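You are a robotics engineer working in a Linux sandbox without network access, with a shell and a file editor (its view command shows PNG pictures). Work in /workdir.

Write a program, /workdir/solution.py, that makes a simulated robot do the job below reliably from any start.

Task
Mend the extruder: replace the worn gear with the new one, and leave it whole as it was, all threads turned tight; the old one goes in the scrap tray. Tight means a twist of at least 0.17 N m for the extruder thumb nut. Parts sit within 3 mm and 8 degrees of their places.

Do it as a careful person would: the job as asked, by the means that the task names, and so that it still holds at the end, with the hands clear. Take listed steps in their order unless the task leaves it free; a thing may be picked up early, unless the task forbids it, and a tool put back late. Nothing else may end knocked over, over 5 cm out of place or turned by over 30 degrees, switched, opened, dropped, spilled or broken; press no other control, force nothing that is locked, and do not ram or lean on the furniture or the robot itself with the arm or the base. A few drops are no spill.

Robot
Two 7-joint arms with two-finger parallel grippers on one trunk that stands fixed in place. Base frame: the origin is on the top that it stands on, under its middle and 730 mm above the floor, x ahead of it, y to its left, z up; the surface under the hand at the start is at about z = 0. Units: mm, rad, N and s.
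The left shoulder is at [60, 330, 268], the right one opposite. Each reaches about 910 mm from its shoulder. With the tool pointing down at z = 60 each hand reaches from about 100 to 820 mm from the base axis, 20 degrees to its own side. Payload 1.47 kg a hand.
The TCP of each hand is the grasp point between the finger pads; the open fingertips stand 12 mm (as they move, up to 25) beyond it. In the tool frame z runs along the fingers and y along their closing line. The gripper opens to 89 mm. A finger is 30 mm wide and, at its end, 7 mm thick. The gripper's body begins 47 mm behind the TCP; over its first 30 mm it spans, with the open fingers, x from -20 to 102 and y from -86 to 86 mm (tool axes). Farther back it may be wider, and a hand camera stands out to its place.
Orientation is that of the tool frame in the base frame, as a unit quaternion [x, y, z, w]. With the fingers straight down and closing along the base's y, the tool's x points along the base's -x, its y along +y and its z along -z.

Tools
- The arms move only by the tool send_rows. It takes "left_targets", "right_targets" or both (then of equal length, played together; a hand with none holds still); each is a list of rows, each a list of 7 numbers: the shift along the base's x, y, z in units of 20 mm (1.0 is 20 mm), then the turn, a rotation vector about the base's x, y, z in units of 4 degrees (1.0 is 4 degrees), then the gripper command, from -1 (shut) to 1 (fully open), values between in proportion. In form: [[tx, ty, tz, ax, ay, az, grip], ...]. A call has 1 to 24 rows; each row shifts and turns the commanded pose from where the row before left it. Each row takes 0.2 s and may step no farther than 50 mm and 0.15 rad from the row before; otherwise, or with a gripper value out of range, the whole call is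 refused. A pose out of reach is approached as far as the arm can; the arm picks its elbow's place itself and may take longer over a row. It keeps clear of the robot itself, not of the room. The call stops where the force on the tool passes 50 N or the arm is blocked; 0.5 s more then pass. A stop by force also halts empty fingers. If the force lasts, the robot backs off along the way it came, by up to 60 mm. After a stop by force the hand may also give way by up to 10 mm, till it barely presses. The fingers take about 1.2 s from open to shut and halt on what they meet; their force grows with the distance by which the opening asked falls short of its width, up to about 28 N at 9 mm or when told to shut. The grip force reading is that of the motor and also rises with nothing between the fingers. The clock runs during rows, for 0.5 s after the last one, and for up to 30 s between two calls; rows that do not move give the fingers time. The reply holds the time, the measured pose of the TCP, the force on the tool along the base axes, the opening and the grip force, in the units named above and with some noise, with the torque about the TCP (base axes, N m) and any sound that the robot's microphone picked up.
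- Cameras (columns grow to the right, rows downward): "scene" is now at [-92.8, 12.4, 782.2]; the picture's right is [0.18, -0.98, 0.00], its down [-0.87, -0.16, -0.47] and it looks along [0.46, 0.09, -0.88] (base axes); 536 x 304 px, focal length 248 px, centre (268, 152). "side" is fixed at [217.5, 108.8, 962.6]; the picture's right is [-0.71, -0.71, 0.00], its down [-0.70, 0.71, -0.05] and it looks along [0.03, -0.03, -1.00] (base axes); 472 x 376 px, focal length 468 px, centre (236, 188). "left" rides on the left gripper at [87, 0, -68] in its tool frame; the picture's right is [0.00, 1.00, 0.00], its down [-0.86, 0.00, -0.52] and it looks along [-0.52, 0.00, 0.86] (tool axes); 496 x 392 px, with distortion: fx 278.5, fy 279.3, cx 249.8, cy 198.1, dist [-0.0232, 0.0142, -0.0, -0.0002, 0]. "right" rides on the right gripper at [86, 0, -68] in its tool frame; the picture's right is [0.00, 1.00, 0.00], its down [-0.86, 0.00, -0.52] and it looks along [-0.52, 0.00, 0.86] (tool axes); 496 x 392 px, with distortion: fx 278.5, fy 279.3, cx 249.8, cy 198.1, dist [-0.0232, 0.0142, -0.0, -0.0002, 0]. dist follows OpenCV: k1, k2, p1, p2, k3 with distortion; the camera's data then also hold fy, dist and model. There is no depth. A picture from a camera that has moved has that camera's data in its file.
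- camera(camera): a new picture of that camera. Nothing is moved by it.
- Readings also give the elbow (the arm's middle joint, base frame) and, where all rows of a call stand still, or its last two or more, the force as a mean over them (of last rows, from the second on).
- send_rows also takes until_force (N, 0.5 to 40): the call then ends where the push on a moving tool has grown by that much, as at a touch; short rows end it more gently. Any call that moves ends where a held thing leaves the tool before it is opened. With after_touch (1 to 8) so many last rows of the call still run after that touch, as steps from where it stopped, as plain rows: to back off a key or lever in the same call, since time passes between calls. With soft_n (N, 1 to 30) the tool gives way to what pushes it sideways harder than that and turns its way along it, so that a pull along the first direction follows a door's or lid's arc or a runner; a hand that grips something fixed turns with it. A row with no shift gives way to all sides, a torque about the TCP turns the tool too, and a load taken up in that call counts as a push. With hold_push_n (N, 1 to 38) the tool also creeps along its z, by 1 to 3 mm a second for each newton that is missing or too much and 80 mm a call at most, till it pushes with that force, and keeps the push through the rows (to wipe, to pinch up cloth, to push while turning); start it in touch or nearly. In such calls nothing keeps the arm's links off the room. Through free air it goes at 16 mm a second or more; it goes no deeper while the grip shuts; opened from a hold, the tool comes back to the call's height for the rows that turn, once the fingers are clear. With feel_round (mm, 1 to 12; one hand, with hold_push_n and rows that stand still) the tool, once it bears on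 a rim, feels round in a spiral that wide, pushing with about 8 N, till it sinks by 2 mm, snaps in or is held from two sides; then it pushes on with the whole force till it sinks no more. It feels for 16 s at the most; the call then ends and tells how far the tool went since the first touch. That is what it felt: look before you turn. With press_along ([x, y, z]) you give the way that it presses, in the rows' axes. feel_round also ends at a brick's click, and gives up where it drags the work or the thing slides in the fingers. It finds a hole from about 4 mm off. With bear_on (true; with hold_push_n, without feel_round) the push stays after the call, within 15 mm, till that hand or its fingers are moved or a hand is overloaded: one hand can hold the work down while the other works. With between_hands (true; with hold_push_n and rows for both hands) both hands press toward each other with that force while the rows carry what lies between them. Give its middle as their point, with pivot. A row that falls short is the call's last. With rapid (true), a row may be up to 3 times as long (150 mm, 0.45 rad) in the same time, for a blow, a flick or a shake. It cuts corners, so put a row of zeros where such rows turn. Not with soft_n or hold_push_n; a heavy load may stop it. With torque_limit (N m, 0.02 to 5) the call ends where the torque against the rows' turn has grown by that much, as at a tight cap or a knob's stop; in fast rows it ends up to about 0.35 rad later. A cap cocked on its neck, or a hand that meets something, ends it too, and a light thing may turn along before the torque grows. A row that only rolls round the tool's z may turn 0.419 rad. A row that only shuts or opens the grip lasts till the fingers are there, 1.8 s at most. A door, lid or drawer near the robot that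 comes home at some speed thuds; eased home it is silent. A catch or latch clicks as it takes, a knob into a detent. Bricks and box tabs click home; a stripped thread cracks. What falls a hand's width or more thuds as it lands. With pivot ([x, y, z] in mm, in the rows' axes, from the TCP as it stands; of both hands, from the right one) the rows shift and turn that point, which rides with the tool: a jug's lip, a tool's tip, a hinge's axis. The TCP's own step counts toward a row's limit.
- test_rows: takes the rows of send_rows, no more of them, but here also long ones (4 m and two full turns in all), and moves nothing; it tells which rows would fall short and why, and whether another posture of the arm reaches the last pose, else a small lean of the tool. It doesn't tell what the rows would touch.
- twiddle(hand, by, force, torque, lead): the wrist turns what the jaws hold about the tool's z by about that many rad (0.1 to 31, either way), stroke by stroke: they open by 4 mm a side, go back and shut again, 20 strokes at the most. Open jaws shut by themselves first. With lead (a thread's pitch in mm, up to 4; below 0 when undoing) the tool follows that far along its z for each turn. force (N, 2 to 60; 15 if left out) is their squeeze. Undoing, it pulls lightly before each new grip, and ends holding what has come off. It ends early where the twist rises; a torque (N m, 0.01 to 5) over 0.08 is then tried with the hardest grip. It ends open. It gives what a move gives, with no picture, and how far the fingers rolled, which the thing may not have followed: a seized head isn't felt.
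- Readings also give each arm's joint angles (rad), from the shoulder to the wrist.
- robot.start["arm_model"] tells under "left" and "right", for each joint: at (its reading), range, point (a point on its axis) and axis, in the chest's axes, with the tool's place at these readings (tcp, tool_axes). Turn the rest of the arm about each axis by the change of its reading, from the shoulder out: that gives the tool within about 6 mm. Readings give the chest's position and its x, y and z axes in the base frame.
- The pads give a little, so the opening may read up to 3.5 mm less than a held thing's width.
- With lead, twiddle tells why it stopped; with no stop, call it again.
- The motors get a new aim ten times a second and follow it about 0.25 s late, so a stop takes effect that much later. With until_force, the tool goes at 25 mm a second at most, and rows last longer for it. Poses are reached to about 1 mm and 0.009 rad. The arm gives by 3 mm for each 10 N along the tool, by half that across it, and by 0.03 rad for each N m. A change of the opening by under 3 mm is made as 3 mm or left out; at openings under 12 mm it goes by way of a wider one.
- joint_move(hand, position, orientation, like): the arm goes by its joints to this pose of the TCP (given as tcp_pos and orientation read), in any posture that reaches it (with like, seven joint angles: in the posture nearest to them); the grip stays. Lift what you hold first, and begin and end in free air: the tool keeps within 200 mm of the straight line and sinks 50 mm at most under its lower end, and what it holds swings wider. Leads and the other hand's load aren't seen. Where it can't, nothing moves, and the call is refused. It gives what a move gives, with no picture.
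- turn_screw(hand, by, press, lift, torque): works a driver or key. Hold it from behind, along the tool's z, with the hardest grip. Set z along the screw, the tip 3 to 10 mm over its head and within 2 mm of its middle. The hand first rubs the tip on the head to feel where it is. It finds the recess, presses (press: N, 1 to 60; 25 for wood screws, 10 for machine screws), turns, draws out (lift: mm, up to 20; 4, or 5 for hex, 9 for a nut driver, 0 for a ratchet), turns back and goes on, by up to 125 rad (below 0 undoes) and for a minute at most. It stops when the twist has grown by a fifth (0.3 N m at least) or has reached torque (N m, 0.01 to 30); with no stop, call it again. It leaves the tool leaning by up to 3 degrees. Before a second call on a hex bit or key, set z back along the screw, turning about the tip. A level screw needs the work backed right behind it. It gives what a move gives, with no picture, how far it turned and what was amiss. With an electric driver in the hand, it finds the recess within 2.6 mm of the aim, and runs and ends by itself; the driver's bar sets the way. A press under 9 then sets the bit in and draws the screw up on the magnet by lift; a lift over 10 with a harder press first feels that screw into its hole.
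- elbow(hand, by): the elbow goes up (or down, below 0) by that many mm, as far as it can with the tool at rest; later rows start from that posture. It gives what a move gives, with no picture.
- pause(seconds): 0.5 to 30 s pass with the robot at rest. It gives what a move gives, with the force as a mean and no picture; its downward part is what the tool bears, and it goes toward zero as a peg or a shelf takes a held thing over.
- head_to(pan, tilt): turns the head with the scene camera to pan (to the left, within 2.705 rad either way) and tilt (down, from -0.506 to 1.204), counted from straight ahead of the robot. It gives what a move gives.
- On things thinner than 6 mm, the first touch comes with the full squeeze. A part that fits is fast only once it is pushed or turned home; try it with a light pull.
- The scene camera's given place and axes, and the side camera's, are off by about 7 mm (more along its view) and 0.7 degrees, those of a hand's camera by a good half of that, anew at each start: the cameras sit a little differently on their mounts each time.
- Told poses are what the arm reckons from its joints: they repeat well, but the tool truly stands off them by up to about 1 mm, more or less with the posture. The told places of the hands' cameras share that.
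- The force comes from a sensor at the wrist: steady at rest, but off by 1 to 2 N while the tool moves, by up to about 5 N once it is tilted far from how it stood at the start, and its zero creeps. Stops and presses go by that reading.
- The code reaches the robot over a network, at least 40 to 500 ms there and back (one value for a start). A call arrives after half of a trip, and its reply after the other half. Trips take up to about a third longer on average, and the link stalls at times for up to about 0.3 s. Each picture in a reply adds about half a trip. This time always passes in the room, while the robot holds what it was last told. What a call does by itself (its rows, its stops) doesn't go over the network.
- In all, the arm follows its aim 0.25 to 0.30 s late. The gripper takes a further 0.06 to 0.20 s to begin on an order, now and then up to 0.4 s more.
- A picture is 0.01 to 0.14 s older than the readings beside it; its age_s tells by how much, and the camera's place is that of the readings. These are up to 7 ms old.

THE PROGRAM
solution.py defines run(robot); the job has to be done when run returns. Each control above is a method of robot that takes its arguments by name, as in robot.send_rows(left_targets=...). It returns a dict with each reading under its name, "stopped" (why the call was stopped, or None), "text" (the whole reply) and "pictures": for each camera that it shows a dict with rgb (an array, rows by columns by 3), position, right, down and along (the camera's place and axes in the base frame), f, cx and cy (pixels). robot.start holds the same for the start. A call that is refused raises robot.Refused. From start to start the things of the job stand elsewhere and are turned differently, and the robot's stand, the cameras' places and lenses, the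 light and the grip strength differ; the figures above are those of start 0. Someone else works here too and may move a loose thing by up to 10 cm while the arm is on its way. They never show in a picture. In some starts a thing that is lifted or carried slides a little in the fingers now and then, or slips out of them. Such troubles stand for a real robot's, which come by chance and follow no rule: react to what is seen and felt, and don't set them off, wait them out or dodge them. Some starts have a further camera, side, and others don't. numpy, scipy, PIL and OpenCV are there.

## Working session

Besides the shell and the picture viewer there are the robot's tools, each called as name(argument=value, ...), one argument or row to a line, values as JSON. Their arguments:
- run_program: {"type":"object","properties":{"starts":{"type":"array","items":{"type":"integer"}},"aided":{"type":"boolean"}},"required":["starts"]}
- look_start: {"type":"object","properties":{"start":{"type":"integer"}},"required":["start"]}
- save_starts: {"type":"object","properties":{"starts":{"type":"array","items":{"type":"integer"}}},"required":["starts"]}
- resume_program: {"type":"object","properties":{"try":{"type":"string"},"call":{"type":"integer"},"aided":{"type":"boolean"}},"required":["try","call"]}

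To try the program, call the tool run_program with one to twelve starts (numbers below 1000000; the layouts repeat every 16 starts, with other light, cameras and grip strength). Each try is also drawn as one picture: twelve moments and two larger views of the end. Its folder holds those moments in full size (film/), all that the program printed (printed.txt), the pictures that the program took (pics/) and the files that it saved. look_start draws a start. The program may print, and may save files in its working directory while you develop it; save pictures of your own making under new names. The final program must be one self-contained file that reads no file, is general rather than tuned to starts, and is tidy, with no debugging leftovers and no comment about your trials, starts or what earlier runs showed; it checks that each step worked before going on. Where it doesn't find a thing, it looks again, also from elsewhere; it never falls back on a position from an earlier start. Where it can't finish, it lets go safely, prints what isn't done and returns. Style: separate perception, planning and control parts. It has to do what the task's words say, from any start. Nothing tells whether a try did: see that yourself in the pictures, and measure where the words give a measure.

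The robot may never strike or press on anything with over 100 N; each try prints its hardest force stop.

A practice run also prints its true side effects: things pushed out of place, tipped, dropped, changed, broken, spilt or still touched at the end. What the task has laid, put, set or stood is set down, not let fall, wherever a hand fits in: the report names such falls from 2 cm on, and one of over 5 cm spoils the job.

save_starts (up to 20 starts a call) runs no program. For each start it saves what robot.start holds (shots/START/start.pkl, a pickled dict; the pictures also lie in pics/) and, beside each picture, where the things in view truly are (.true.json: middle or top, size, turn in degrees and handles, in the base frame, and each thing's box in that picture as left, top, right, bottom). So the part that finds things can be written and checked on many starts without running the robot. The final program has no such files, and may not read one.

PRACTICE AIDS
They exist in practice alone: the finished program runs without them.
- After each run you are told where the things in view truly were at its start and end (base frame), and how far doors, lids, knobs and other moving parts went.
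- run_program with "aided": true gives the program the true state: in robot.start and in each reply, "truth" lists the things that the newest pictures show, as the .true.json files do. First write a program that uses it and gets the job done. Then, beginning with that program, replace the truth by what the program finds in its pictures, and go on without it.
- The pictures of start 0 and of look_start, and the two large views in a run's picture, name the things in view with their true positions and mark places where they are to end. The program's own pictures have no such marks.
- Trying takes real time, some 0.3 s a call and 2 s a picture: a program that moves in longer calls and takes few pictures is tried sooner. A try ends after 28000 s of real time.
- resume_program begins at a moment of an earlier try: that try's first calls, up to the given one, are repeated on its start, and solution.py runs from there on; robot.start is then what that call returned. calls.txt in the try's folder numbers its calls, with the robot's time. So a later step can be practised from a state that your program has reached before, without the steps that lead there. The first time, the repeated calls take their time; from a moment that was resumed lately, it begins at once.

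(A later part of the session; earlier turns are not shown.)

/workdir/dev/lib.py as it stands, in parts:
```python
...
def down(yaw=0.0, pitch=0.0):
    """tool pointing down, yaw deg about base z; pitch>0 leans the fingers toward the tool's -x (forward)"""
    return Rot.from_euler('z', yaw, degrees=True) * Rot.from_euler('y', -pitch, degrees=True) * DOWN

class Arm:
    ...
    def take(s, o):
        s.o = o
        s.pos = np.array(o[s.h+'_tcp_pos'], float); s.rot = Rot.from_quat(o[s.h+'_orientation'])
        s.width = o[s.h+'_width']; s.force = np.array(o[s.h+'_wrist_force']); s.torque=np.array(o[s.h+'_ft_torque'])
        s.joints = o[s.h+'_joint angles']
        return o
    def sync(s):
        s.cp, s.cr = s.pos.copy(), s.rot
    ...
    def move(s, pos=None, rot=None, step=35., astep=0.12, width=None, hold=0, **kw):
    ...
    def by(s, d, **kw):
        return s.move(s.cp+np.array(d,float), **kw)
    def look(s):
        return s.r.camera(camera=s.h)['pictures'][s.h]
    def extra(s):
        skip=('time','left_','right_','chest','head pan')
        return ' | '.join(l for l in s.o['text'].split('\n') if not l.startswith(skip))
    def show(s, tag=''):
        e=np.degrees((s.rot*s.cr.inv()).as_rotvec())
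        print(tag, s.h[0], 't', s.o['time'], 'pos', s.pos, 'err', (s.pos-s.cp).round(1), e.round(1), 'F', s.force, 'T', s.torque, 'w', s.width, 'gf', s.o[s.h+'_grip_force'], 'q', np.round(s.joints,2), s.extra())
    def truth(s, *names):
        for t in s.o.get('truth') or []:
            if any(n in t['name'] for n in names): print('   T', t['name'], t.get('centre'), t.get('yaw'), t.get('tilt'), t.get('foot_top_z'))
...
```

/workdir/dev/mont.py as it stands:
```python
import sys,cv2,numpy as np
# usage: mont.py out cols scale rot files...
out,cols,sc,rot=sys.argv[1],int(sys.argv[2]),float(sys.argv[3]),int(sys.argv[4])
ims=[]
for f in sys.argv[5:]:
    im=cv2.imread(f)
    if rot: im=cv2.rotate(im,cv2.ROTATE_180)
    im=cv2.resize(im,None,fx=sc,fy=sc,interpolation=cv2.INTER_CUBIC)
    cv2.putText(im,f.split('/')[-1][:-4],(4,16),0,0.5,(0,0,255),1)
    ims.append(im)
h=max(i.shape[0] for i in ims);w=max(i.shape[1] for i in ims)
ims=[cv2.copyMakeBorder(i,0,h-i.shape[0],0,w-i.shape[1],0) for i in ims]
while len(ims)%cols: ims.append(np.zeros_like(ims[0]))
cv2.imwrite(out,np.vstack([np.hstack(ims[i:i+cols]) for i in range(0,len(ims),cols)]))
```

run_program(
  starts=[0],
  aided=true,
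)

```text
start 0: the program ran to its end; ended at 51 s after 55 calls; force stops 0; side effects: none; picture: runs/003_start0/film.png
truly, at the start (base frame, mm): extruder motor middle [279.0, 127.0, 50.0], turned -90.0 degrees; new gear middle [335.0, -52.0, 19.0], turned 71.0 degrees; extruder cover middle [279.0, 127.0, 84.0], turned -90.0 degrees; extruder thumb nut middle [279.0, 163.0, 94.0], turned -90.0 degrees; extruder thumb nut middle [279.0, 91.0, 94.0], turned -90.0 degrees; shaft spinner middle [279.0, 127.0, 98.0], turned -90.0 degrees; scrap top [402.0, -144.0, 13.0], turned -68.0 degrees; fixings kit board middle [298.0, 378.0, 10.0], turned -90.0 degrees; scrap tray middle [402.0, -144.0, 20.0], turned -68.0 degrees; spares kit board middle [318.0, -123.0, 9.0], turned -90.0 degrees; extruder leaflet middle [579.0, 127.0, 133.0], turned -90.0 degrees; orange cloth middle [299.0, 609.0, 13.0], its own corners [[205.0, 715.0, 1.0], [213.0, 515.0, 1.0], [399.0, 520.0, 1.0], [372.0, 700.0, 8.0]], 40% lying open; teal t-shirt middle [317.0, -378.0, 42.0], its own corners (two of the hem, then the upper outer ends) [[222.0, -388.0, 2.0], [338.0, -365.0, 1.0], [222.0, -452.0, 10.0], [240.0, -314.0, 3.0]], the middle of its top edge [401.0, -430.0, 10.0], 11% lying open; red parts tray middle [827.0, 502.0, 143.0], turned -135.0 degrees
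truly, at the end (base frame, mm): extruder motor middle [279.0, 127.0, 50.0], turned -90.0 degrees; new gear middle [335.0, -52.0, 19.0], turned 71.0 degrees; extruder cover middle [279.0, 127.0, 84.0], turned -90.0 degrees; extruder thumb nut middle [279.0, 163.0, 94.0], turned -90.0 degrees; extruder thumb nut middle [279.0, 91.0, 94.0], turned -90.0 degrees; shaft spinner middle [279.0, 127.0, 98.0], turned -90.0 degrees; worn gear middle [279.0, 127.0, 68.0], turned -90.0 degrees; scrap top [402.0, -144.0, 13.0], turned -68.0 degrees; fixings kit board middle [298.0, 378.0, 10.0], turned -90.0 degrees; spares kit board middle [318.0, -123.0, 9.0], turned -90.0 degrees; extruder leaflet middle [579.0, 127.0, 133.0], turned -90.0 degrees; scrap tray middle [402.0, -144.0, 20.0], turned -68.0 degrees; orange cloth middle [299.0, 609.0, 13.0], its own corners [[205.0, 715.0, 1.0], [213.0, 515.0, 1.0], [399.0, 520.0, 1.0], [372.0, 700.0, 8.0]], 40% lying open
.4  0.4 -0.9] T [-0.07 -0.12 -0.06] w 59.9 gf 0.2 q [ 1.51  0.28 -0.02  2.11 -0.96  1.09 -0.72] right joints allow a turn about the tool's z of: [3.84, -2.269]
w r t 42.4 pos [245.8 126.2 133.8] err [-0.8 -0.8  0.5] [ 0.   0.  -0.1] F [ 0.3  0.6 -1.1] T [-0.08 -0.16 -0.07] w 40.0 gf 0.0 q [ 1.51  0.28 -0.02  2.11 -0.95  1.09 -0.72] right joints allow a turn about the tool's z of: [3.84, -2.269]
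w r t 43.5 pos [245.8 126.1 133.7] err [-0.8 -0.9  0.4] [ 0.   0.  -0.1] F [ 0.2  0.6 -1.1] T [-0.08 -0.16 -0.07] w 30.0 gf 0.1 q [ 1.51  0.28 -0.02  2.11 -0.95  1.09 -0.72] right joints allow a turn about the tool's z of: [3.84, -2.269]
w r t 44.6 pos [245.9 126.1 133.7] err [-0.7 -0.9  0.4] [ 0.   0.  -0.1] F [ 0.3  0.7 -1.1] T [-0.09 -0.16 -0.08] w 20.0 gf 0.0 q [ 1.51  0.28 -0.02  2.11 -0.95  1.09 -0.72] right joints allow a turn about the tool's z of: [3.84, -2.269]
w r t 45.9 pos [245.8 126.1 133.6] err [-0.8 -0.9  0.3] [ 0.   0.  -0.1] F [ 0.1  0.6 -1.2] T [-0.09 -0.19 -0.07] w 10.0 gf 0.1 q [ 1.51  0.28 -0.02  2.11 -0.95  1.09 -0.72] right joints allow a turn about the tool's z of: [3.84, -2.269]
w r t 47.2 pos [245.8 126.1 133.6] err [-0.8 -0.9  0.3] [ 0.   0.  -0.1] F [ 0.1  0.6 -1.2] T [-0.09 -0.18 -0.08] w 0.0 gf 22.8 q [ 1.51  0.28 -0.02  2.11 -0.95  1.09 -0.72] right joints allow a turn about the tool's z of: [3.84, -2.269]
SHORT right hand out of reach, approached as far as the arm can: row 1 (row 1: the arm would meet the other arm; short by 3.0 mm and 0.105 rad) | right joints allow a turn about the tool's z of: [3.84, -2.269]
 r t 50.0 pos [245.8 126.2 133.4] err [0. 0. 0.] [0. 0. 0.] F [ 0.4  0.6 -1.2] T [-0.08 -0.17 -0.08] w 88.4 gf 0.1 q [ 1.51  0.28 -0.02  2.1  -0.95  1.09 -0.71] right hand out of reach, approached as far as the arm can: row 1 (row 1: the arm would meet the other arm; short by 3.0 mm and 0.105 rad) | right joints allow a turn about the tool's z of: [3.84, -2.269]
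SHORT right hand out of reach, approached as far as the arm can: row 1 (row 1: the arm would meet the other arm; short by 3.0 mm and 0.122 rad) | right joints allow a turn about the tool's z of: [3.84, -2.269]
 r t 50.8 pos [245.8 126.2 133.4] err [0. 0. 0.] [0. 0. 0.] F [ 0.2  0.4 -1.3] T [-0.08 -0.19 -0.06] w 88.4 gf 0.0 q [ 1.51  0.28 -0.02  2.1  -0.95  1.09 -0.71] right hand out of reach, approached as far as the arm can: row 1 (row 1: the arm would meet the other arm; short by 3.0 mm and 0.122 rad) | right joints allow a turn about the tool's z of: [3.84, -2.269]
```

```bash
cd /workdir; cut -c1-330 runs/003_start0/printed.txt | sed 's/right joints allow.*//' | head -32; P=runs/003_start0/pics; ls $P/*.png | tr '\n' ' '; python3 dev/mont.py m2.png 3 1.3 1 $(ls $P/*.png | grep -v 000_ | head -9)
```

```text
 l t 2.8 pos [359.8 377.9  53.6] err [ 0.2 -0.1  0.2] [-0.1  0.2 -0.1] F [ 0.1 -0.2  0. ] T [0.03 0.   0.  ] w 88.8 gf 0.1 q [-0.88 -0.25  0.79  2.82  0.36  0.52  2.73] left joints allow a turn about the tool's z of: [6.109, -0.873]
SHORT left hand out of reach, approached as far as the arm can: row 6 (row 6: the arm would meet the robot's body; short by 2.0 mm and 0.105 rad) | left joints allow a turn about the tool's z of: [6.283, 0.0]
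 l t 4.7 pos [350.3 379.5  54.8] err [0. 0. 0.] [0. 0. 0.] F [0.1 0.  0. ] T [0.   0.03 0.  ] w 88.8 gf 0.1 q [-0.96 -0.46  1.08  2.94  0.74  0.4   3.05] left hand out of reach, approached as far as the arm can: row 6 (row 6: the arm would meet the robot's body; short by 2.0 mm and 0.105 rad) | left joints allow a turn about the
 r t 10.3 pos [334.4 -52.2  49.6] err [-0.6 -0.2 -0.4] [-0.1  0.1  0. ] F [ 0.3 -0.3  0.1] T [0.02 0.06 0.  ] w 88.8 gf 0.0 q [ 0.65  0.09  0.14  2.53 -0.02  0.52 -2.33] 
 r t 11.9 pos [319.4 -51.5  49.9] err [-0.6  0.5 -0.1] [ 0.3 -0.   0.2] F [ 0.4  0.4 -1.2] T [-0.07 -0.07 -0.03] w 88.8 gf 0.1 q [ 0.78  0.02  0.12  2.68 -1.35  0.41 -0.99] 
 r t 16.8 pos [ 399.4 -143.3  100.3] err [-0.6  0.7  0.3] [ 0.1 -0.1 -0.1] F [-0.1 -0.1 -0.3] T [ 0.   -0.01  0.  ] w 88.8 gf 0.0 q [ 0.83 -0.06 -0.33  2.52 -0.03  0.68 -2.61] 
 r t 22.7 pos [245.5 127.9 130.1] err [0.5 0.9 0.1] [-0.2  0.2 -0.2] F [ 0.2  1.1 -1.1] T [-0.12 -0.17 -0.12] w 88.8 gf 0.1 q [ 1.1   0.27  0.42  2.19 -1.19  1.1  -0.82] 
 r t 23.8 pos [235.4 127.6 119.7] err [ 0.4  0.6 -0.3] [0.  0.2 0.2] F [-0.4  0.8 -1.4] T [-0.09 -0.27 -0.09] w 88.8 gf 0.1 q [ 1.16  0.33  0.43  2.18 -1.26  1.19 -0.72] 
SHORT right hand out of reach, approached as far as the arm can: row 4 (row 4: the arm would meet the other arm; short by 6.0 mm and 0.122 rad) | 
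 r t 25.2 pos [243.6 127.3 134.5] err [0. 0. 0.] [0. 0. 0.] F [ 0.   0.7 -0.9] T [-0.09 -0.16 -0.08] w 88.8 gf 0.1 q [ 1.11  0.31  0.43  2.09 -1.05  1.19 -0.66] right hand out of reach, approached as far as the arm can: row 4 (row 4: the arm would meet the other arm; short by 6.0 mm and 0.122 rad) | 
SHORT right hand out of reach, approached as far as the arm can: row 1 (row 1: the arm would meet the other arm; short by 14.0 mm and 0.0 rad) | 
 r t 26.3 pos [246.6 127.  133.3] err [0. 0. 0.] [0. 0. 0.] F [-0.2  0.3 -0.8] T [-0.05 -0.16 -0.04] w 88.8 gf 0.1 q [ 1.1   0.31  0.42  2.09 -1.06  1.18 -0.66] right hand out of reach, approached as far as the arm can: row 1 (row 1: the arm would meet the other arm; short by 14.0 mm and 0.0 rad) | 
still r t 27.1 pos [246.6 127.  133.5] err [0.  0.  0.2] [0.1 0.1 0.1] F [ 0.   0.4 -1. ] T [-0.06 -0.17 -0.04] w 88.8 gf 0.0 q [ 1.1   0.31  0.42  2.09 -1.06  1.18 -0.66] 
still r t 27.9 pos [246.6 127.  133.4] err [0.  0.  0.1] [0.1 0.1 0.1] F [ 0.   0.5 -0.9] T [-0.07 -0.15 -0.06] w 88.8 gf 0.0 q [ 1.1   0.31  0.42  2.09 -1.06  1.18 -0.66] 
still r t 28.6 pos [246.6 127.  133.5] err [0.  0.  0.2] [0.1 0.1 0.1] F [ 0.   0.5 -1.1] T [-0.08 -0.18 -0.05] w 88.8 gf 0.0 q [ 1.1   0.31  0.42  2.09 -1.06  1.18 -0.66] 
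still r t 29.4 pos [246.6 127.  133.5] err [0.  0.  0.2] [0.1 0.1 0.1] F [ 0.1  0.4 -1.1] T [-0.07 -0.17 -0.05] w 88.8 gf 0.0 q [ 1.1   0.31  0.42  2.09 -1.06  1.18 -0.66] 
x r t 30.5 pos [246.7 127.1 133.6] err [-0.2  0.1  0.3] [ 0.   0.  -0.1] F [ 0.1  0.6 -1.3] T [-0.08 -0.18 -0.07] w 88.8 gf 0.0 q [ 1.23  0.3   0.29  2.1  -1.02  1.15 -0.68] 
x r t 31.6 pos [247.1 127.9 134. ] err [-0.1  0.9  0.7] [0.1 0.1 0.1] F [ 0.1  0.7 -1.1] T [-0.09 -0.17 -0.08] w 88.8 gf 0.0 q [ 1.35  0.29  0.15  2.1  -0.99  1.12 -0.7 ] 
x r t 32.7 pos [247.7 127.6 134.1] err [0.2 0.6 0.8] [ 0.1  0.1 -0.1] F [ 0.3  0.5 -1.1] T [-0.08 -0.15 -0.07] w 88.8 gf 0.0 q [ 1.51  0.28 -0.02  2.1  -0.95  1.09 -0.72] 
x r t 33.5 pos [247.6 127.6 134. ] err [-0.2  0.6  0.7] [0.1 0.1 0.1] F [ 0.2  0.7 -1.1] T [-0.1  -0.16 -0.09] w 88.8 gf 0.1 q [ 1.51  0.28 -0.02  2.1  -0.96  1.09 -0.72] 
x r t 34.2 pos [247.6 127.7 134. ] err [0.1 0.7 0.7] [0.1 0.1 0.1] F [ 0.2  0.6 -1. ] T [-0.08 -0.15 -0.07] w 88.8 gf 0.0 q [ 1.51  0.28 -0.02  2.1  -0.96  1.09 -0.72] 
x r t 35.0 pos [246.6 127.5 133.9] err [-0.6  0.5  0.6] [0.1 0.1 0.1] F [ 0.3  0.5 -1.1] T [-0.08 -0.15 -0.07] w 88.8 gf 0.0 q [ 1.51  0.28 -0.02  2.1  -0.95  1.09 -0.72] 
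x r t 35.8 pos [246.8 127.5 134. ] err [-0.1  0.5  0.7] [0.1 0.1 0.1] F [ 0.3  0.6 -1.3] T [-0.09 -0.17 -0.08] w 88.8 gf 0.1 q [ 1.51  0.28 -0.02  2.1  -0.95  1.09 -0.72] 
x r t 36.6 pos [246.8 127.5 133.9] err [0.2 0.5 0.6] [0.1 0.1 0.1] F [ 0.   0.7 -1.2] T [-0.1  -0.19 -0.08] w 88.8 gf 0.1 q [ 1.51  0.28 -0.02  2.1  -0.95  1.09 -0.72] 
yz r t 37.4 pos [246.8 127.5 134. ] err [0.2 0.  0.2] [0.1 0.1 0.1] F [ 0.3  0.3 -1.1] T [-0.06 -0.15 -0.05] w 88.8 gf 0.1 q [ 1.51  0.28 -0.02  2.1  -0.95  1.09 -0.72] 
yz r t 38.2 pos [246.8 127.5 134. ] err [ 0.2 -0.5 -0.3] [0.1 0.1 0.1] F [ 0.3  0.6 -1.3] T [-0.09 -0.18 -0.08] w 88.8 gf 0.1 q [ 1.51  0.28 -0.02  2.1  -0.95  1.09 -0.72] 
yz r t 39.0 pos [246.8 127.5 134. ] err [0.2 0.  0.2] [0.1 0.1 0.1] F [ 0.3  0.5 -1.3] T [-0.08 -0.17 -0.06] w 88.8 gf 0.1 q [ 1.51  0.28 -0.02  2.1  -0.95  1.09 -0.72] 
yz r t 39.7 pos [247.  126.3 132.8] err [ 0.4 -0.7 -0.5] [0. 0. 0.] F [ 0.3  0.6 -1.3] T [-0.09 -0.17 -0.08] w 88.8 gf 0.1 q [ 1.51  0.28 -0.02  2.11 -0.96  1.09 -0.72] 
w r t 41.1 pos [246.  126.3 132.9] err [-0.6 -0.7 -0.4] [ 0.   0.  -0.1] F [ 0.4  0.4 -0.9] T [-0.07 -0.12 -0.06] w 59.9 gf 0.2 q [ 1.51  0.28 -0.02  2.11 -0.96  1.09 -0.72] 
w r t 42.4 pos [245.8 126.2 133.8] err [-0.8 -0.8  0.5] [ 0.   0.  -0.1] F [ 0.3  0.6 -1.1] T [-0.08 -0.16 -0.07] w 40.0 gf 0.0 q [ 1.51  0.28 -0.02  2.11 -0.95  1.09 -0.72] 
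w r t 43.5 pos [245.8 126.1 133.7] err [-0.8 -0.9  0.4] [ 0.   0.  -0.1] F [ 0.2  0.6 -1.1] T [-0.08 -0.16 -0.07] w 30.0 gf 0.1 q [ 1.51  0.28 -0.02  2.11 -0.95  1.09 -0.72] 
w r t 44.6 pos [245.9 126.1 133.7] err [-0.7 -0.9  0.4] [ 0.   0.  -0.1] F [ 0.3  0.7 -1.1] T [-0.09 -0.16 -0.08] w 20.0 gf 0.0 q [ 1.51  0.28 -0.02  2.11 -0.95  1.09 -0.72] 
runs/003_start0/pics/000_left.png runs/003_start0/pics/000_right.png runs/003_start0/pics/000_scene.png runs/003_start0/pics/000_side.png runs/003_start0/pics/003_left.png runs/003_start0/pics/005_left.png runs/003_start0/pics/010_right.png runs/003_start0/pics/012_right.png runs/003_start0/pics/016_right.png runs/003_start0/pics/021_right.png runs/003_start0/pics/023_right.png runs/003_start0/pics/025_right.png runs/003_start0/pics/047_right.png runs/003_start0/pics/049_right.png runs/003_start0/pics/052_right.png runs/003_start0/pics/054_right.png runs/003_start0/pics/056_right.png runs/003_start0/pics/058_right.png runs/003_start0/pics/063_right.png 
```

View /workdir/m2.png

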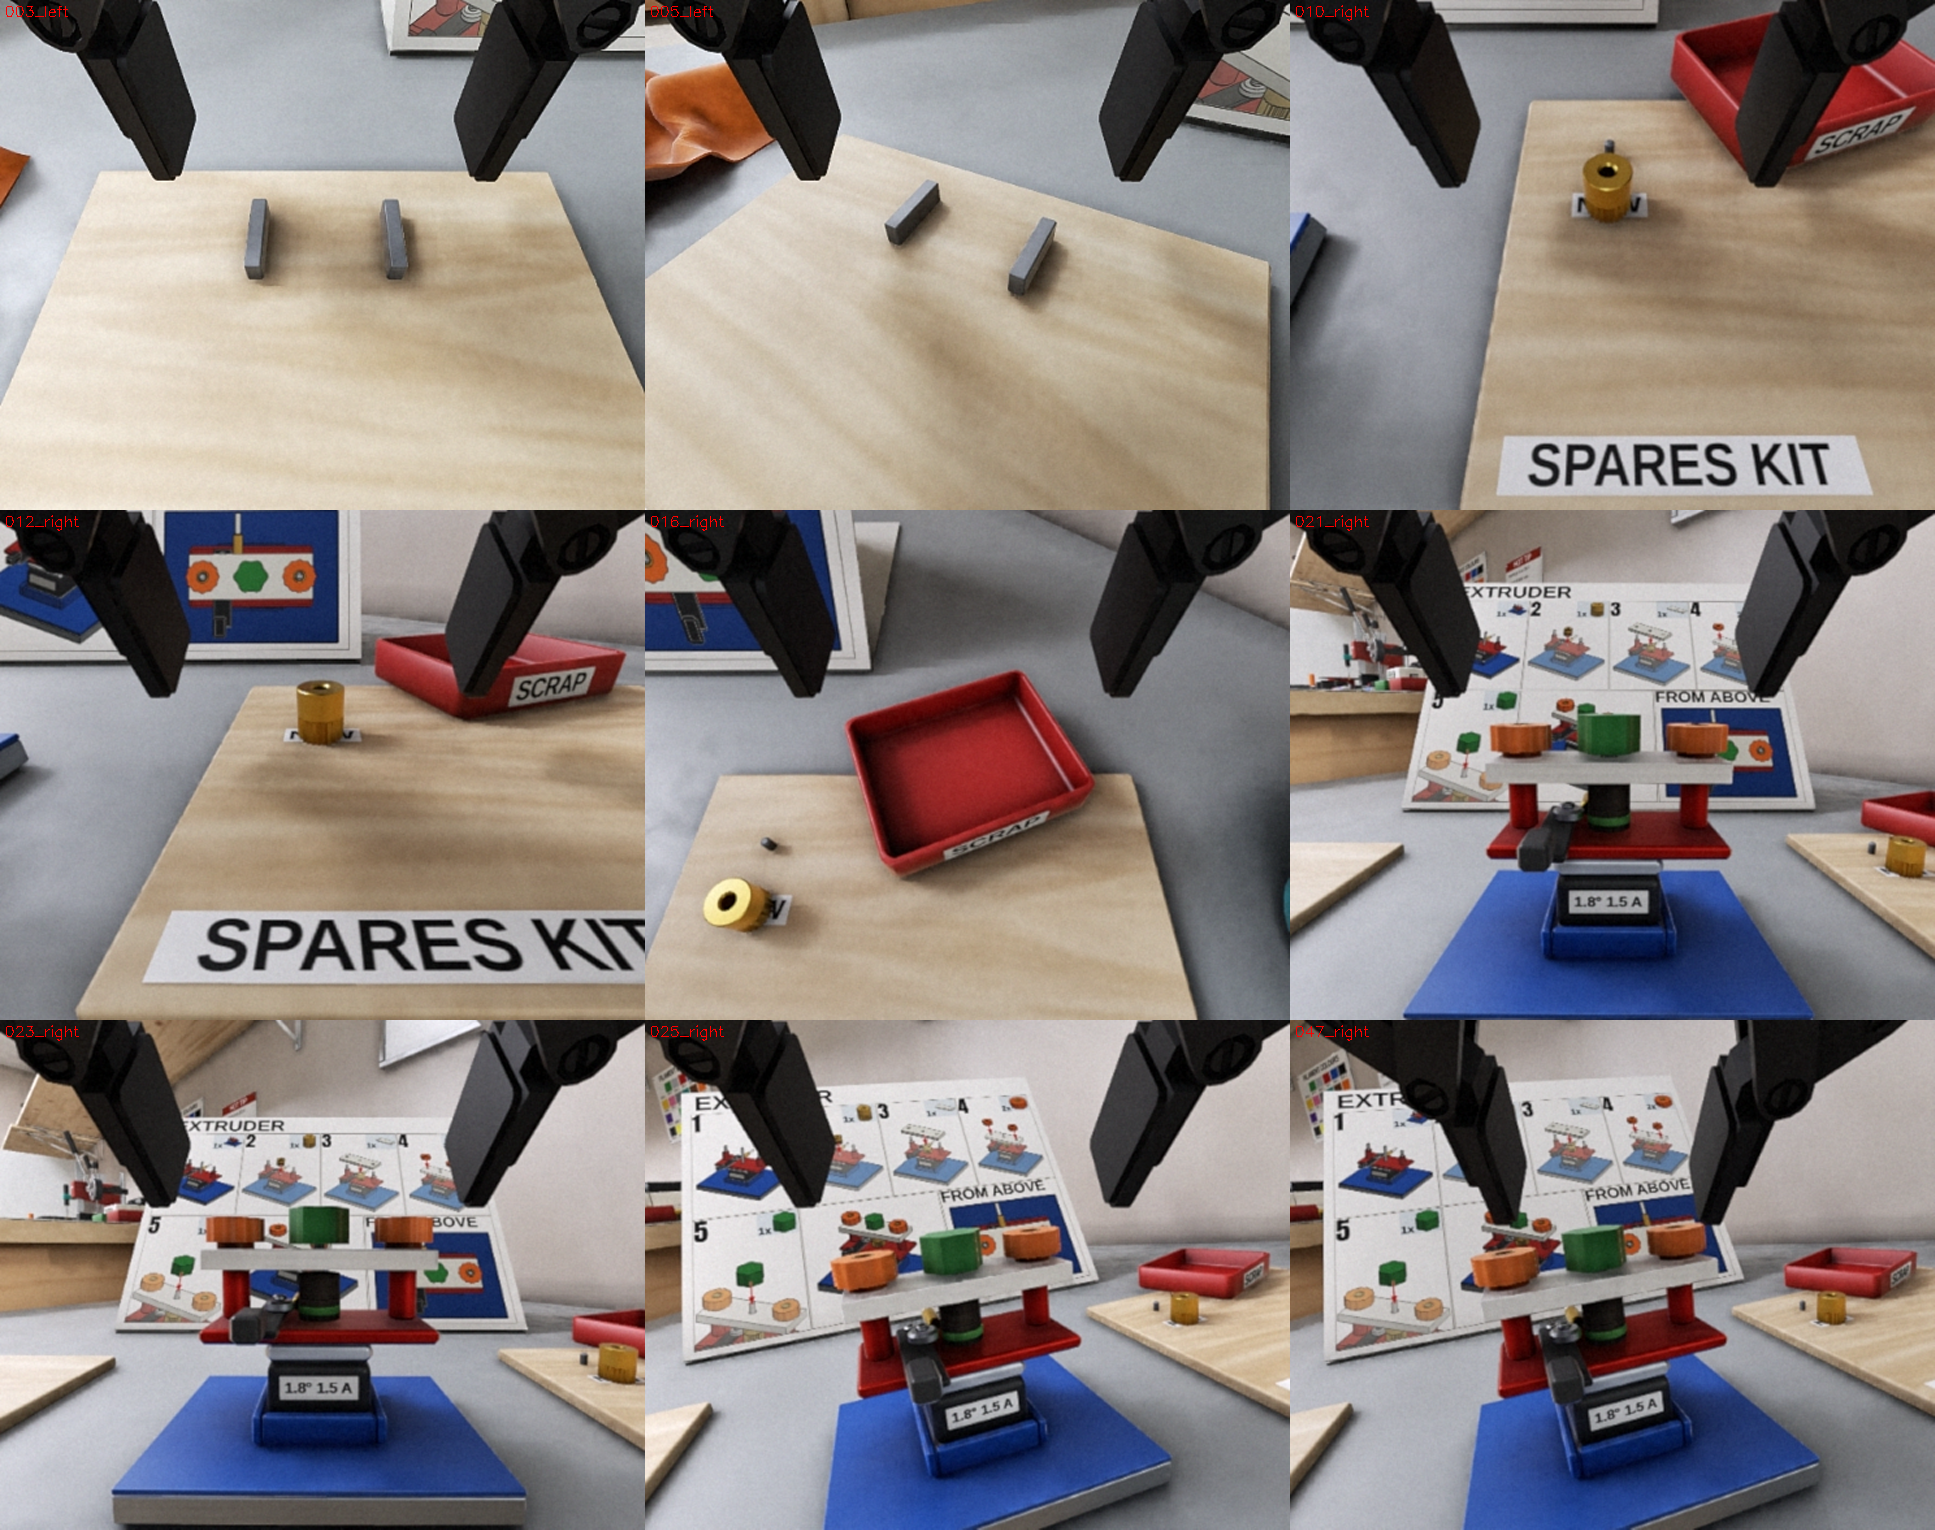

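```bash
cd /workdir; sed -i "s/skip=('time','left_','right_','chest','head pan')/skip=('time','left_','right_','chest','head pan','left joints','right joints','truth')/" dev/lib.py; cat > dev/e1.py <<'EOF'
def run(robot):
    L, R = Arm(robot, 'left'), Arm(robot, 'right')
    L.move([250, 650, 330], down(60)); L.show(); print(L.o['left_elbow'])
    R.move([279,127,220],down(-90)); R.show(); R.look()
    R.move([279,127,140],width=45); R.show(); R.look()
    R.move([279,127,112],step=10); R.show(); R.look()
    R.move([279,127,90],step=2,until_force=3); R.show(); R.look()
    z=R.pos[2]
    R.sync(); R.move([279,127,z+3]); R.show()
    R.move(width=0); R.show('shut'); R.look()
    for i in range(10):
        R.by([0,0,1.5],hold=2); R.show('pull'); R.truth('spinner','motor')
    R.by([0,0,20]); R.show(); R.take(robot.camera(camera='right')); R.truth('extruder','spinner')
EOF
cat dev/lib.py dev/e1.py > solution.py
```

```text
(no output)
```

run_program(
  starts=[0],
  aided=true,
)

```text
start 0: the program crashed; ended at 28 s after 24 calls; force stops 0; side effects: ex cover is still touched; picture: runs/004_start0/film.png
truly, at the start (base frame, mm): extruder motor middle [279.0, 127.0, 50.0], turned -90.0 degrees; new gear middle [335.0, -52.0, 19.0], turned 71.0 degrees; extruder cover middle [279.0, 127.0, 84.0], turned -90.0 degrees; extruder thumb nut middle [279.0, 163.0, 94.0], turned -90.0 degrees; extruder thumb nut middle [279.0, 91.0, 94.0], turned -90.0 degrees; shaft spinner middle [279.0, 127.0, 98.0], turned -90.0 degrees; scrap top [402.0, -144.0, 13.0], turned -68.0 degrees; fixings kit board middle [298.0, 378.0, 10.0], turned -90.0 degrees; scrap tray middle [402.0, -144.0, 20.0], turned -68.0 degrees; spares kit board middle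 [318.0, -123.0, 9.0], turned -90.0 degrees; extruder leaflet middle [579.0, 127.0, 133.0], turned -90.0 degrees; orange cloth middle [299.0, 609.0, 13.0], its own corners [[205.0, 715.0, 1.0], [213.0, 515.0, 1.0], [399.0, 520.0, 1.0], [372.0, 700.0, 8.0]], 40% lying open; teal t-shirt middle [317.0, -378.0, 42.0], its own corners (two of the hem, then the upper outer ends) [[222.0, -388.0, 2.0], [338.0, -365.0, 1.0], [222.0, -452.0, 10.0], [240.0, -314.0, 3.0]], the middle of its top edge [401.0, -430.0, 10.0], 11% lying open; red parts tray middle [827.0, 502.0, 143.0], turned -135.0 degrees
truly, at the end (base frame, mm): extruder motor middle [279.0, 127.0, 84.0], turned -90.0 degrees; new gear middle [335.0, -52.0, 19.0], turned 71.0 degrees; extruder cover middle [279.0, 127.0, 118.0], turned -90.0 degrees; extruder thumb nut middle [279.0, 163.0, 129.0], turned -90.0 degrees; extruder thumb nut middle [279.0, 91.0, 129.0], turned -90.0 degrees; shaft spinner middle [279.0, 127.0, 132.0], turned -90.0 degrees; scrap top [402.0, -144.0, 13.0], turned -68.0 degrees; fixings kit board middle [298.0, 378.0, 10.0], turned -90.0 degrees; spares kit board middle [318.0, -123.0, 9.0], turned -90.0 degrees; extruder leaflet middle [579.0, 127.0, 133.0], turned -90.0 degrees; scrap tray middle [402.0, -144.0, 20.0], turned -68.0 degrees; orange cloth middle [299.0, 609.0, 13.0], its own corners [[205.0, 715.0, 1.0], [213.0, 515.0, 1.0], [399.0, 520.0, 1.0], [372.0, 700.0, 8.0]], 40% lying open
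 2.07 -0.15  0.79 -0.34] 
   T extruder motor [278.0, 127.0, 51.0] -90.0 0 [2.0, 101.0]
   T shaft spinner [279.0, 127.0, 99.0] -90.0 0 [92.0, 107.0]
pull r t 21.3 pos [278.2 126.9  96.5] err [-0.8 -0.1 -5.7] [-0.1  0.1 -0. ] F [  0.3  -0.1 -15.2] T [0.01 0.04 0.  ] w 33.7 gf 28.5 q [ 0.8   0.31  0.34  2.07 -0.15  0.79 -0.34] 
   T extruder motor [278.0, 127.0, 53.0] -90.0 0 [3.0, 102.0]
   T shaft spinner [278.0, 127.0, 101.0] -90.0 0 [93.0, 108.0]
pull r t 22.5 pos [278.5 126.   98.1] err [-0.5 -1.  -5.6] [-0.1  0.1 -0. ] F [  0.   -0.3 -15.3] T [ 0.03 -0.01 -0.01] w 33.7 gf 28.0 q [ 0.8   0.31  0.34  2.07 -0.14  0.79 -0.35] 
   T extruder motor [278.0, 126.0, 54.0] -90.0 0 [5.0, 104.0]
   T shaft spinner [278.0, 126.0, 102.0] -90.0 0 [95.0, 110.0]
pull r t 23.7 pos [278.5 126.   99.6] err [-0.5 -1.  -5.6] [-0.2  0.2 -0. ] F [  0.2  -0.1 -15.6] T [0.   0.03 0.  ] w 33.7 gf 28.6 q [ 0.8   0.3   0.34  2.06 -0.14  0.8  -0.35] 
   T extruder motor [278.0, 126.0, 56.0] -90.0 0 [6.0, 105.0]
   T shaft spinner [278.0, 126.0, 104.0] -90.0 0 [96.0, 111.0]
pull r t 24.9 pos [278.7 126.3 101.3] err [-0.3 -0.7 -5.4] [-0.1  0.1 -0. ] F [  0.5  -0.3 -15.6] T [0.04 0.06 0.  ] w 33.7 gf 27.7 q [ 0.8   0.3   0.34  2.06 -0.14  0.8  -0.35] 
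   T extruder motor [278.0, 127.0, 57.0] -90.0 0 [8.0, 107.0]
   T shaft spinner [278.0, 127.0, 106.0] -90.0 0 [98.0, 113.0]
pull r t 26.1 pos [278.5 126.4 102.6] err [-0.5 -0.6 -5.6] [-0.2  0.2 -0. ] F [  0.   -0.1 -15.3] T [0.01 0.   0.  ] w 33.7 gf 27.9 q [ 0.8   0.3   0.35  2.06 -0.14  0.8  -0.35] 
   T extruder motor [278.0, 127.0, 59.0] -90.0 0 [9.0, 108.0]
   T shaft spinner [278.0, 127.0, 107.0] -90.0 0 [99.0, 114.0]
 r t 27.6 pos [278.5 126.6 127.8] err [-0.5 -0.4 -0.4] [-0.1  0.1 -0. ] F [  0.3  -0.2 -15.7] T [0.02 0.03 0.  ] w 33.7 gf 27.8 q [ 0.79  0.26  0.36  2.04 -0.12  0.87 -0.36] 
Traceback (most recent call last):
  File "solution.py", line 68, in run
    R.by([0,0,20]); R.show(); R.take(robot.camera(camera='right')); R.truth('extruder','spinner')
                              ~~~~~~^^^^^^^^^^^^^^^^^^^^^^^^^^^^^^
  File "solution.py", line 16, in take
    s.pos = np.array(o[s.h+'_tcp_pos'], float); s.rot = Rot.from_quat(o[s.h+'_orientation'])
                     ~^^^^^^^^^^^^^^^^
KeyError: 'right_tcp_pos'
```

```bash
cd /workdir; cut -c1-230 runs/004_start0/printed.txt | head -16; P=runs/004_start0/pics; python3 dev/mont.py m2.png 3 1.0 1 $(ls $P/*.png | grep -v 000_ | head -6)
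```

```text
 l t 2.8 pos [250.1 649.9 329.4] err [ 0.1 -0.1 -0.6] [ 0.2 -0.  -0.1] F [ 0.   0.2 -0.4] T [-0.02  0.    0.  ] w 88.8 gf 0.0 q [-1.34 -0.38  0.25  2.11  0.09  1.39  3.06] 
[57.9, 268.0, 559.0]
 r t 6.4 pos [279.6 127.4 220. ] err [0.6 0.4 0. ] [-0.1  0.1  0.1] F [ 0.1 -0.1 -0.4] T [ 0.    0.01 -0.01] w 88.8 gf 0.0 q [ 0.78  0.14  0.36  1.9  -0.06  1.11 -0.41] 
 r t 7.7 pos [279.9 126.8 139.6] err [ 0.9 -0.2 -0.4] [-0.1  0.1 -0. ] F [ 0.1 -0.1  0. ] T [0.01 0.01 0.  ] w 45.1 gf 0.0 q [ 0.79  0.24  0.35  2.02 -0.1   0.9  -0.37] 
 r t 9.0 pos [279.7 126.9 112. ] err [ 0.7 -0.1  0. ] [-0.1  0.1  0.1] F [ 0.1 -0.1 -0.3] T [0.01 0.03 0.  ] w 45.1 gf 0.1 q [ 0.79  0.29  0.34  2.05 -0.13  0.83 -0.36] 
 r t 11.8 pos [279.8 127.   90.2] err [0.8 0.  0.2] [-0.2 -0.  -0. ] F [ 0.1 -0.1 -0.1] T [0.01 0.03 0.  ] w 45.1 gf 0.0 q [ 0.8   0.33  0.34  2.07 -0.15  0.77 -0.34] 
 r t 12.7 pos [278.7 127.   92.5] err [-0.3  0.  -0.7] [0. 0. 0.] F [ 0.3  0.  -0.4] T [-0.01  0.05  0.  ] w 45.1 gf 0.0 q [ 0.8   0.32  0.34  2.07 -0.15  0.78 -0.34] 
shut r t 14.1 pos [278.8 127.1  93.4] err [-0.2  0.1  0.2] [0. 0. 0.] F [ 0.3 -0.1 -0.4] T [0.36 0.02 0.04] w 33.7 gf 27.6 q [ 0.8   0.32  0.34  2.07 -0.15  0.78 -0.34] 
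pull r t 15.4 pos [278.8 127.1  93.4] err [-0.2  0.1 -1.3] [0. 0. 0.] F [ 1.1  1.7 -4.5] T [0.3  0.03 0.1 ] w 33.7 gf 28.2 q [ 0.8   0.32  0.34  2.07 -0.15  0.78 -0.34] 
   T extruder motor [279.0, 127.0, 50.0] -90.0 0 [0.0, 99.0]
   T shaft spinner [279.0, 127.0, 98.0] -90.0 0 [90.0, 105.0]
pull r t 16.6 pos [278.7 126.7  93.4] err [-0.3 -0.3 -2.8] [-0.1  0.1 -0.1] F [ 1.8  2.8 -8.7] T [-0.09  0.01  0.03] w 33.7 gf 27.7 q [ 0.8   0.32  0.34  2.07 -0.15  0.78 -0.34] 
   T extruder motor [279.0, 127.0, 50.0] -90.0 0 [0.0, 99.0]
   T shaft spinner [279.0, 127.0, 98.0] -90.0 0 [90.0, 105.0]
pull r t 17.8 pos [278.7 126.2  93.3] err [-0.3 -0.8 -4.4] [-0.1  0.1 -0.1] F [  1.1  -1.1 -11.6] T [ 0.16 -0.01 -0.08] w 33.7 gf 27.6 q [ 0.8   0.32  0.34  2.07 -0.15  0.78 -0.34] 
   T extruder motor [278.0, 127.0, 50.0] -90.0 0 [0.0, 99.0]
```

View /workdir/m2.png

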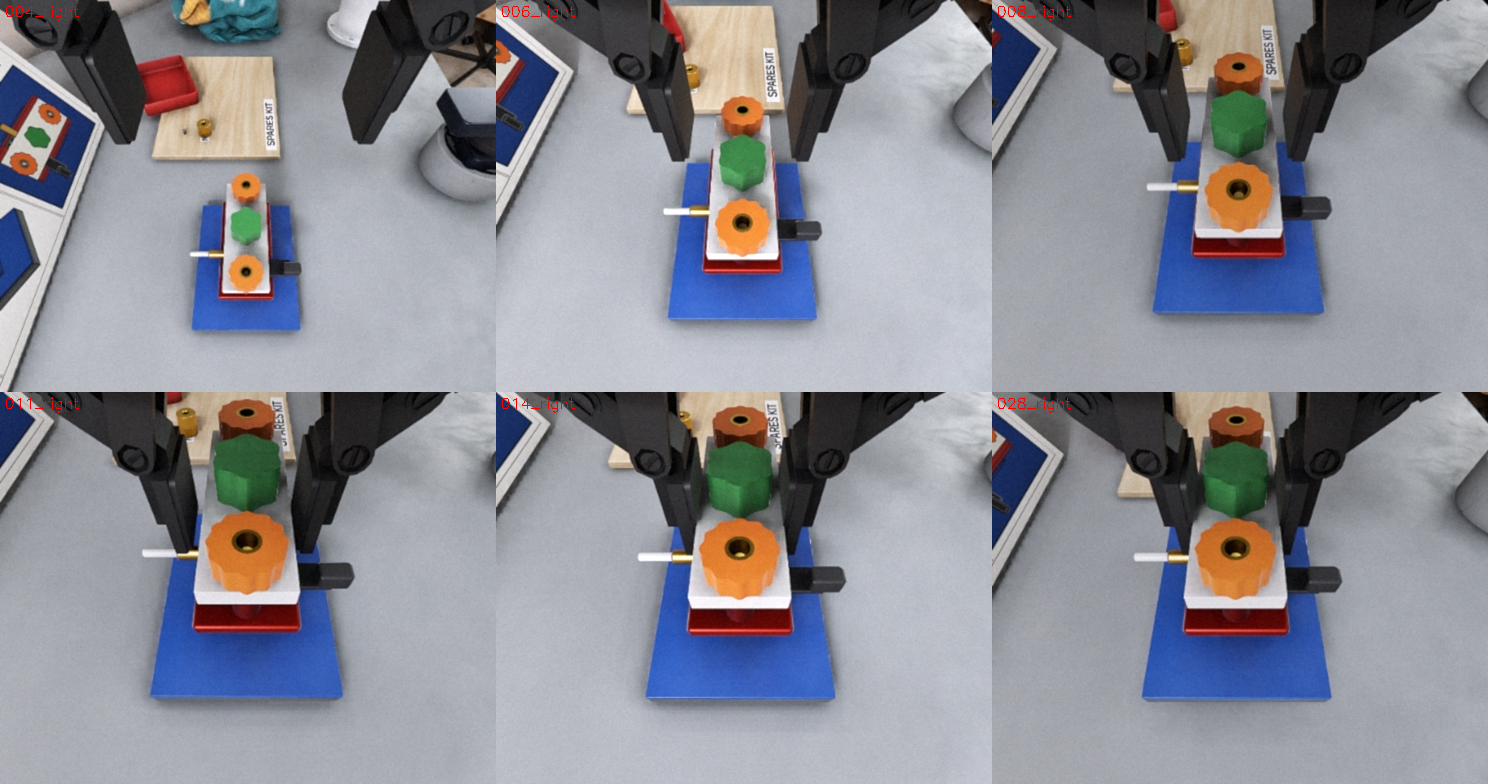

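```bash
cd /workdir; cat >> dev/lib.py <<'EOF'
def tr(robot, cam, *names):
    o=robot.camera(camera=cam)
    for t in o.get('truth') or []:
        if any(n in t['name'] for n in names): print('   T', t['name'], t.get('centre'), t.get('yaw'), t.get('tilt'), t.get('foot_top_z'))
    return o
EOF
cat > dev/e1.py <<'EOF'
def run(robot):
    L, R = Arm(robot, 'left'), Arm(robot, 'right')
    L.move([250, 650, 330], down(60))
    R.move([400,30,150],down(-90))
    for w in (89,60,45,34,25,18,0):
        R.move([400,30,32],width=w); R.move([400,30,0],step=1,until_force=3); R.show('tip%d'%w); R.sync()
    R.move([400,30,160],width=38)
    R.move([279,127,160]); R.move([279,127,116],step=10);R.show()
    R.move(width=0); R.show('shut'); R.look()
    for i in range(8):
        R.by([0,0,1.5],hold=2); R.show('pull'); R.truth('spinner','motor')
    R.by([0,0,20]); R.show(); o=tr(robot,'right','motor','spinner'); print(o.keys())
EOF
cat dev/lib.py dev/e1.py > solution.py
```

```text
(no output)
```

run_program(
  starts=[0],
  aided=true,
)

```text
start 0: the program ran to its end; ended at 52 s after 31 calls; force stops 0; side effects: ex spinner is still touched; picture: runs/005_start0/film.png
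truly, at the start (base frame, mm): extruder motor middle [279.0, 127.0, 50.0], turned -90.0 degrees; new gear middle [335.0, -52.0, 19.0], turned 71.0 degrees; extruder cover middle [279.0, 127.0, 84.0], turned -90.0 degrees; extruder thumb nut middle [279.0, 163.0, 94.0], turned -90.0 degrees; extruder thumb nut middle [279.0, 91.0, 94.0], turned -90.0 degrees; shaft spinner middle [279.0, 127.0, 98.0], turned -90.0 degrees; scrap top [402.0, -144.0, 13.0], turned -68.0 degrees; fixings kit board middle [298.0, 378.0, 10.0], turned -90.0 degrees; scrap tray middle [402.0, -144.0, 20.0], turned -68.0 degrees; spares kit board middle [318.0, -123.0, 9.0], turned -90.0 degrees; extruder leaflet middle [579.0, 127.0, 133.0], turned -90.0 degrees; orange cloth middle [299.0, 609.0, 13.0], its own corners [[205.0, 715.0, 1.0], [213.0, 515.0, 1.0], [399.0, 520.0, 1.0], [372.0, 700.0, 8.0]], 40% lying open; teal t-shirt middle [317.0, -378.0, 42.0], its own corners (two of the hem, then the upper outer ends) [[222.0, -388.0, 2.0], [338.0, -365.0, 1.0], [222.0, -452.0, 10.0], [240.0, -314.0, 3.0]], the middle of its top edge [401.0, -430.0, 10.0], 11% lying open; red parts tray middle [827.0, 502.0, 143.0], turned -135.0 degrees
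truly, at the end (base frame, mm): extruder motor middle [278.0, 126.0, 50.0], turned -90.0 degrees; new gear middle [335.0, -52.0, 19.0], turned 71.0 degrees; extruder cover middle [278.0, 126.0, 84.0], turned -90.0 degrees; extruder thumb nut middle [279.0, 162.0, 94.0], turned -90.0 degrees; extruder thumb nut middle [278.0, 90.0, 94.0], turned -90.0 degrees; shaft spinner middle [279.0, 127.0, 130.0], turned -90.0 degrees; scrap top [402.0, -144.0, 13.0], turned -68.0 degrees; fixings kit board middle [298.0, 378.0, 10.0], turned -90.0 degrees; spares kit board middle [318.0, -123.0, 9.0], turned -90.0 degrees; extruder leaflet middle [579.0, 127.0, 133.0], turned -90.0 degrees; orange cloth middle [299.0, 609.0, 13.0], its own corners [[205.0, 715.0, 1.0], [213.0, 515.0, 1.0], [399.0, 520.0, 1.0], [372.0, 700.0, 8.0]], 40% lying open; scrap tray middle [402.0, -144.0, 20.0], turned -68.0 degrees
[279.0, 127.0, 98.0] -90.0 0 [90.0, 105.0]
pull r t 44.4 pos [279.  125.9 115.7] err [ 0.  -1.1 -3.3] [0.  0.2 0. ] F [ 1.3  2.3 -8. ] T [0.06 0.04 0.01] w 24.8 gf 28.1 q [ 0.81  0.27  0.33  2.06 -0.12  0.83 -0.36] 
   T extruder motor [279.0, 127.0, 50.0] -90.0 0 [0.0, 99.0]
   T shaft spinner [279.0, 127.0, 98.0] -90.0 0 [90.0, 105.0]
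pull r t 45.5 pos [278.4 124.9 115.8] err [-0.6 -2.1 -4.7] [-0.2  0.2  0. ] F [  1.2  -0.9 -12.4] T [-0.04  0.03  0.02] w 24.8 gf 27.5 q [ 0.81  0.27  0.33  2.05 -0.12  0.84 -0.36] 
   T extruder motor [278.0, 126.0, 50.0] -90.0 0 [0.0, 99.0]
   T shaft spinner [278.0, 126.0, 98.0] -90.0 0 [90.0, 105.0]
pull r t 46.7 pos [278.7 125.6 122.7] err [-0.3 -1.4  0.7] [-0.2  0.2  0. ] F [-2.2 -6.8 -2.6] T [-0.13  0.1   0.  ] w 24.8 gf 27.9 q [ 0.81  0.26  0.33  2.05 -0.11  0.85 -0.37] heard: pop
   T extruder motor [278.0, 126.0, 50.0] -90.0 0 [0.0, 99.0]
   T shaft spinner [278.0, 127.0, 105.0] -90.0 0 [97.0, 112.0]
pull r t 47.9 pos [278.9 126.5 123.8] err [-0.1 -0.5  0.3] [0. 0. 0.] F [ 0.3 -0.1 -0.4] T [0.01 0.03 0.  ] w 24.8 gf 28.0 q [ 0.81  0.26  0.33  2.05 -0.11  0.85 -0.37] 
   T extruder motor [278.0, 126.0, 50.0] -90.0 0 [0.0, 99.0]
   T shaft spinner [279.0, 128.0, 106.0] -90.0 0 [98.0, 113.0]
pull r t 49.1 pos [278.6 126.4 125.4] err [-0.4 -0.6  0.4] [0. 0. 0.] F [ 0.3 -0.4 -0.4] T [0.06 0.04 0.  ] w 24.8 gf 27.9 q [ 0.81  0.26  0.34  2.05 -0.11  0.86 -0.37] 
   T extruder motor [278.0, 126.0, 50.0] -90.0 0 [0.0, 99.0]
   T shaft spinner [279.0, 127.0, 107.0] -90.0 0 [100.0, 115.0]
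pull r t 50.3 pos [278.9 126.4 126.1] err [-0.1 -0.6 -0.4] [0. 0. 0.] F [ 0.3 -0.3 -0.7] T [0.03 0.03 0.  ] w 24.8 gf 27.3 q [ 0.81  0.26  0.34  2.05 -0.11  0.86 -0.37] 
   T extruder motor [278.0, 126.0, 50.0] -90.0 0 [0.0, 99.0]
   T shaft spinner [279.0, 127.0, 108.0] -90.0 0 [101.0, 116.0]
pull r t 51.5 pos [278.8 126.2 128.2] err [-0.2 -0.8  0.2] [0. 0. 0.] F [ 0.2 -0.3 -0.7] T [ 0.04  0.02 -0.01] w 24.8 gf 27.7 q [ 0.8   0.25  0.34  2.04 -0.11  0.86 -0.37] 
   T extruder motor [278.0, 126.0, 50.0] -90.0 0 [0.0, 99.0]
   T shaft spinner [279.0, 128.0, 110.0] -90.0 0 [103.0, 118.0]
 r t 52.2 pos [278.7 126.2 148. ] err [-0.3 -0.8  0. ] [-0.2  0.   0.2] F [ 0.4  0.2 -0.4] T [-0.04  0.05  0.  ] w 24.8 gf 28.2 q [ 0.8   0.22  0.34  2.02 -0.09  0.92 -0.38] 
   T extruder motor [278.0, 126.0, 50.0] -90.0 0 [0.0, 99.0]
   T shaft spinner [279.0, 127.0, 130.0] -90.0 0 [122.0, 138.0]
dict_keys(['stopped', 'text', 'taken', 'truth', 'pictures'])
```

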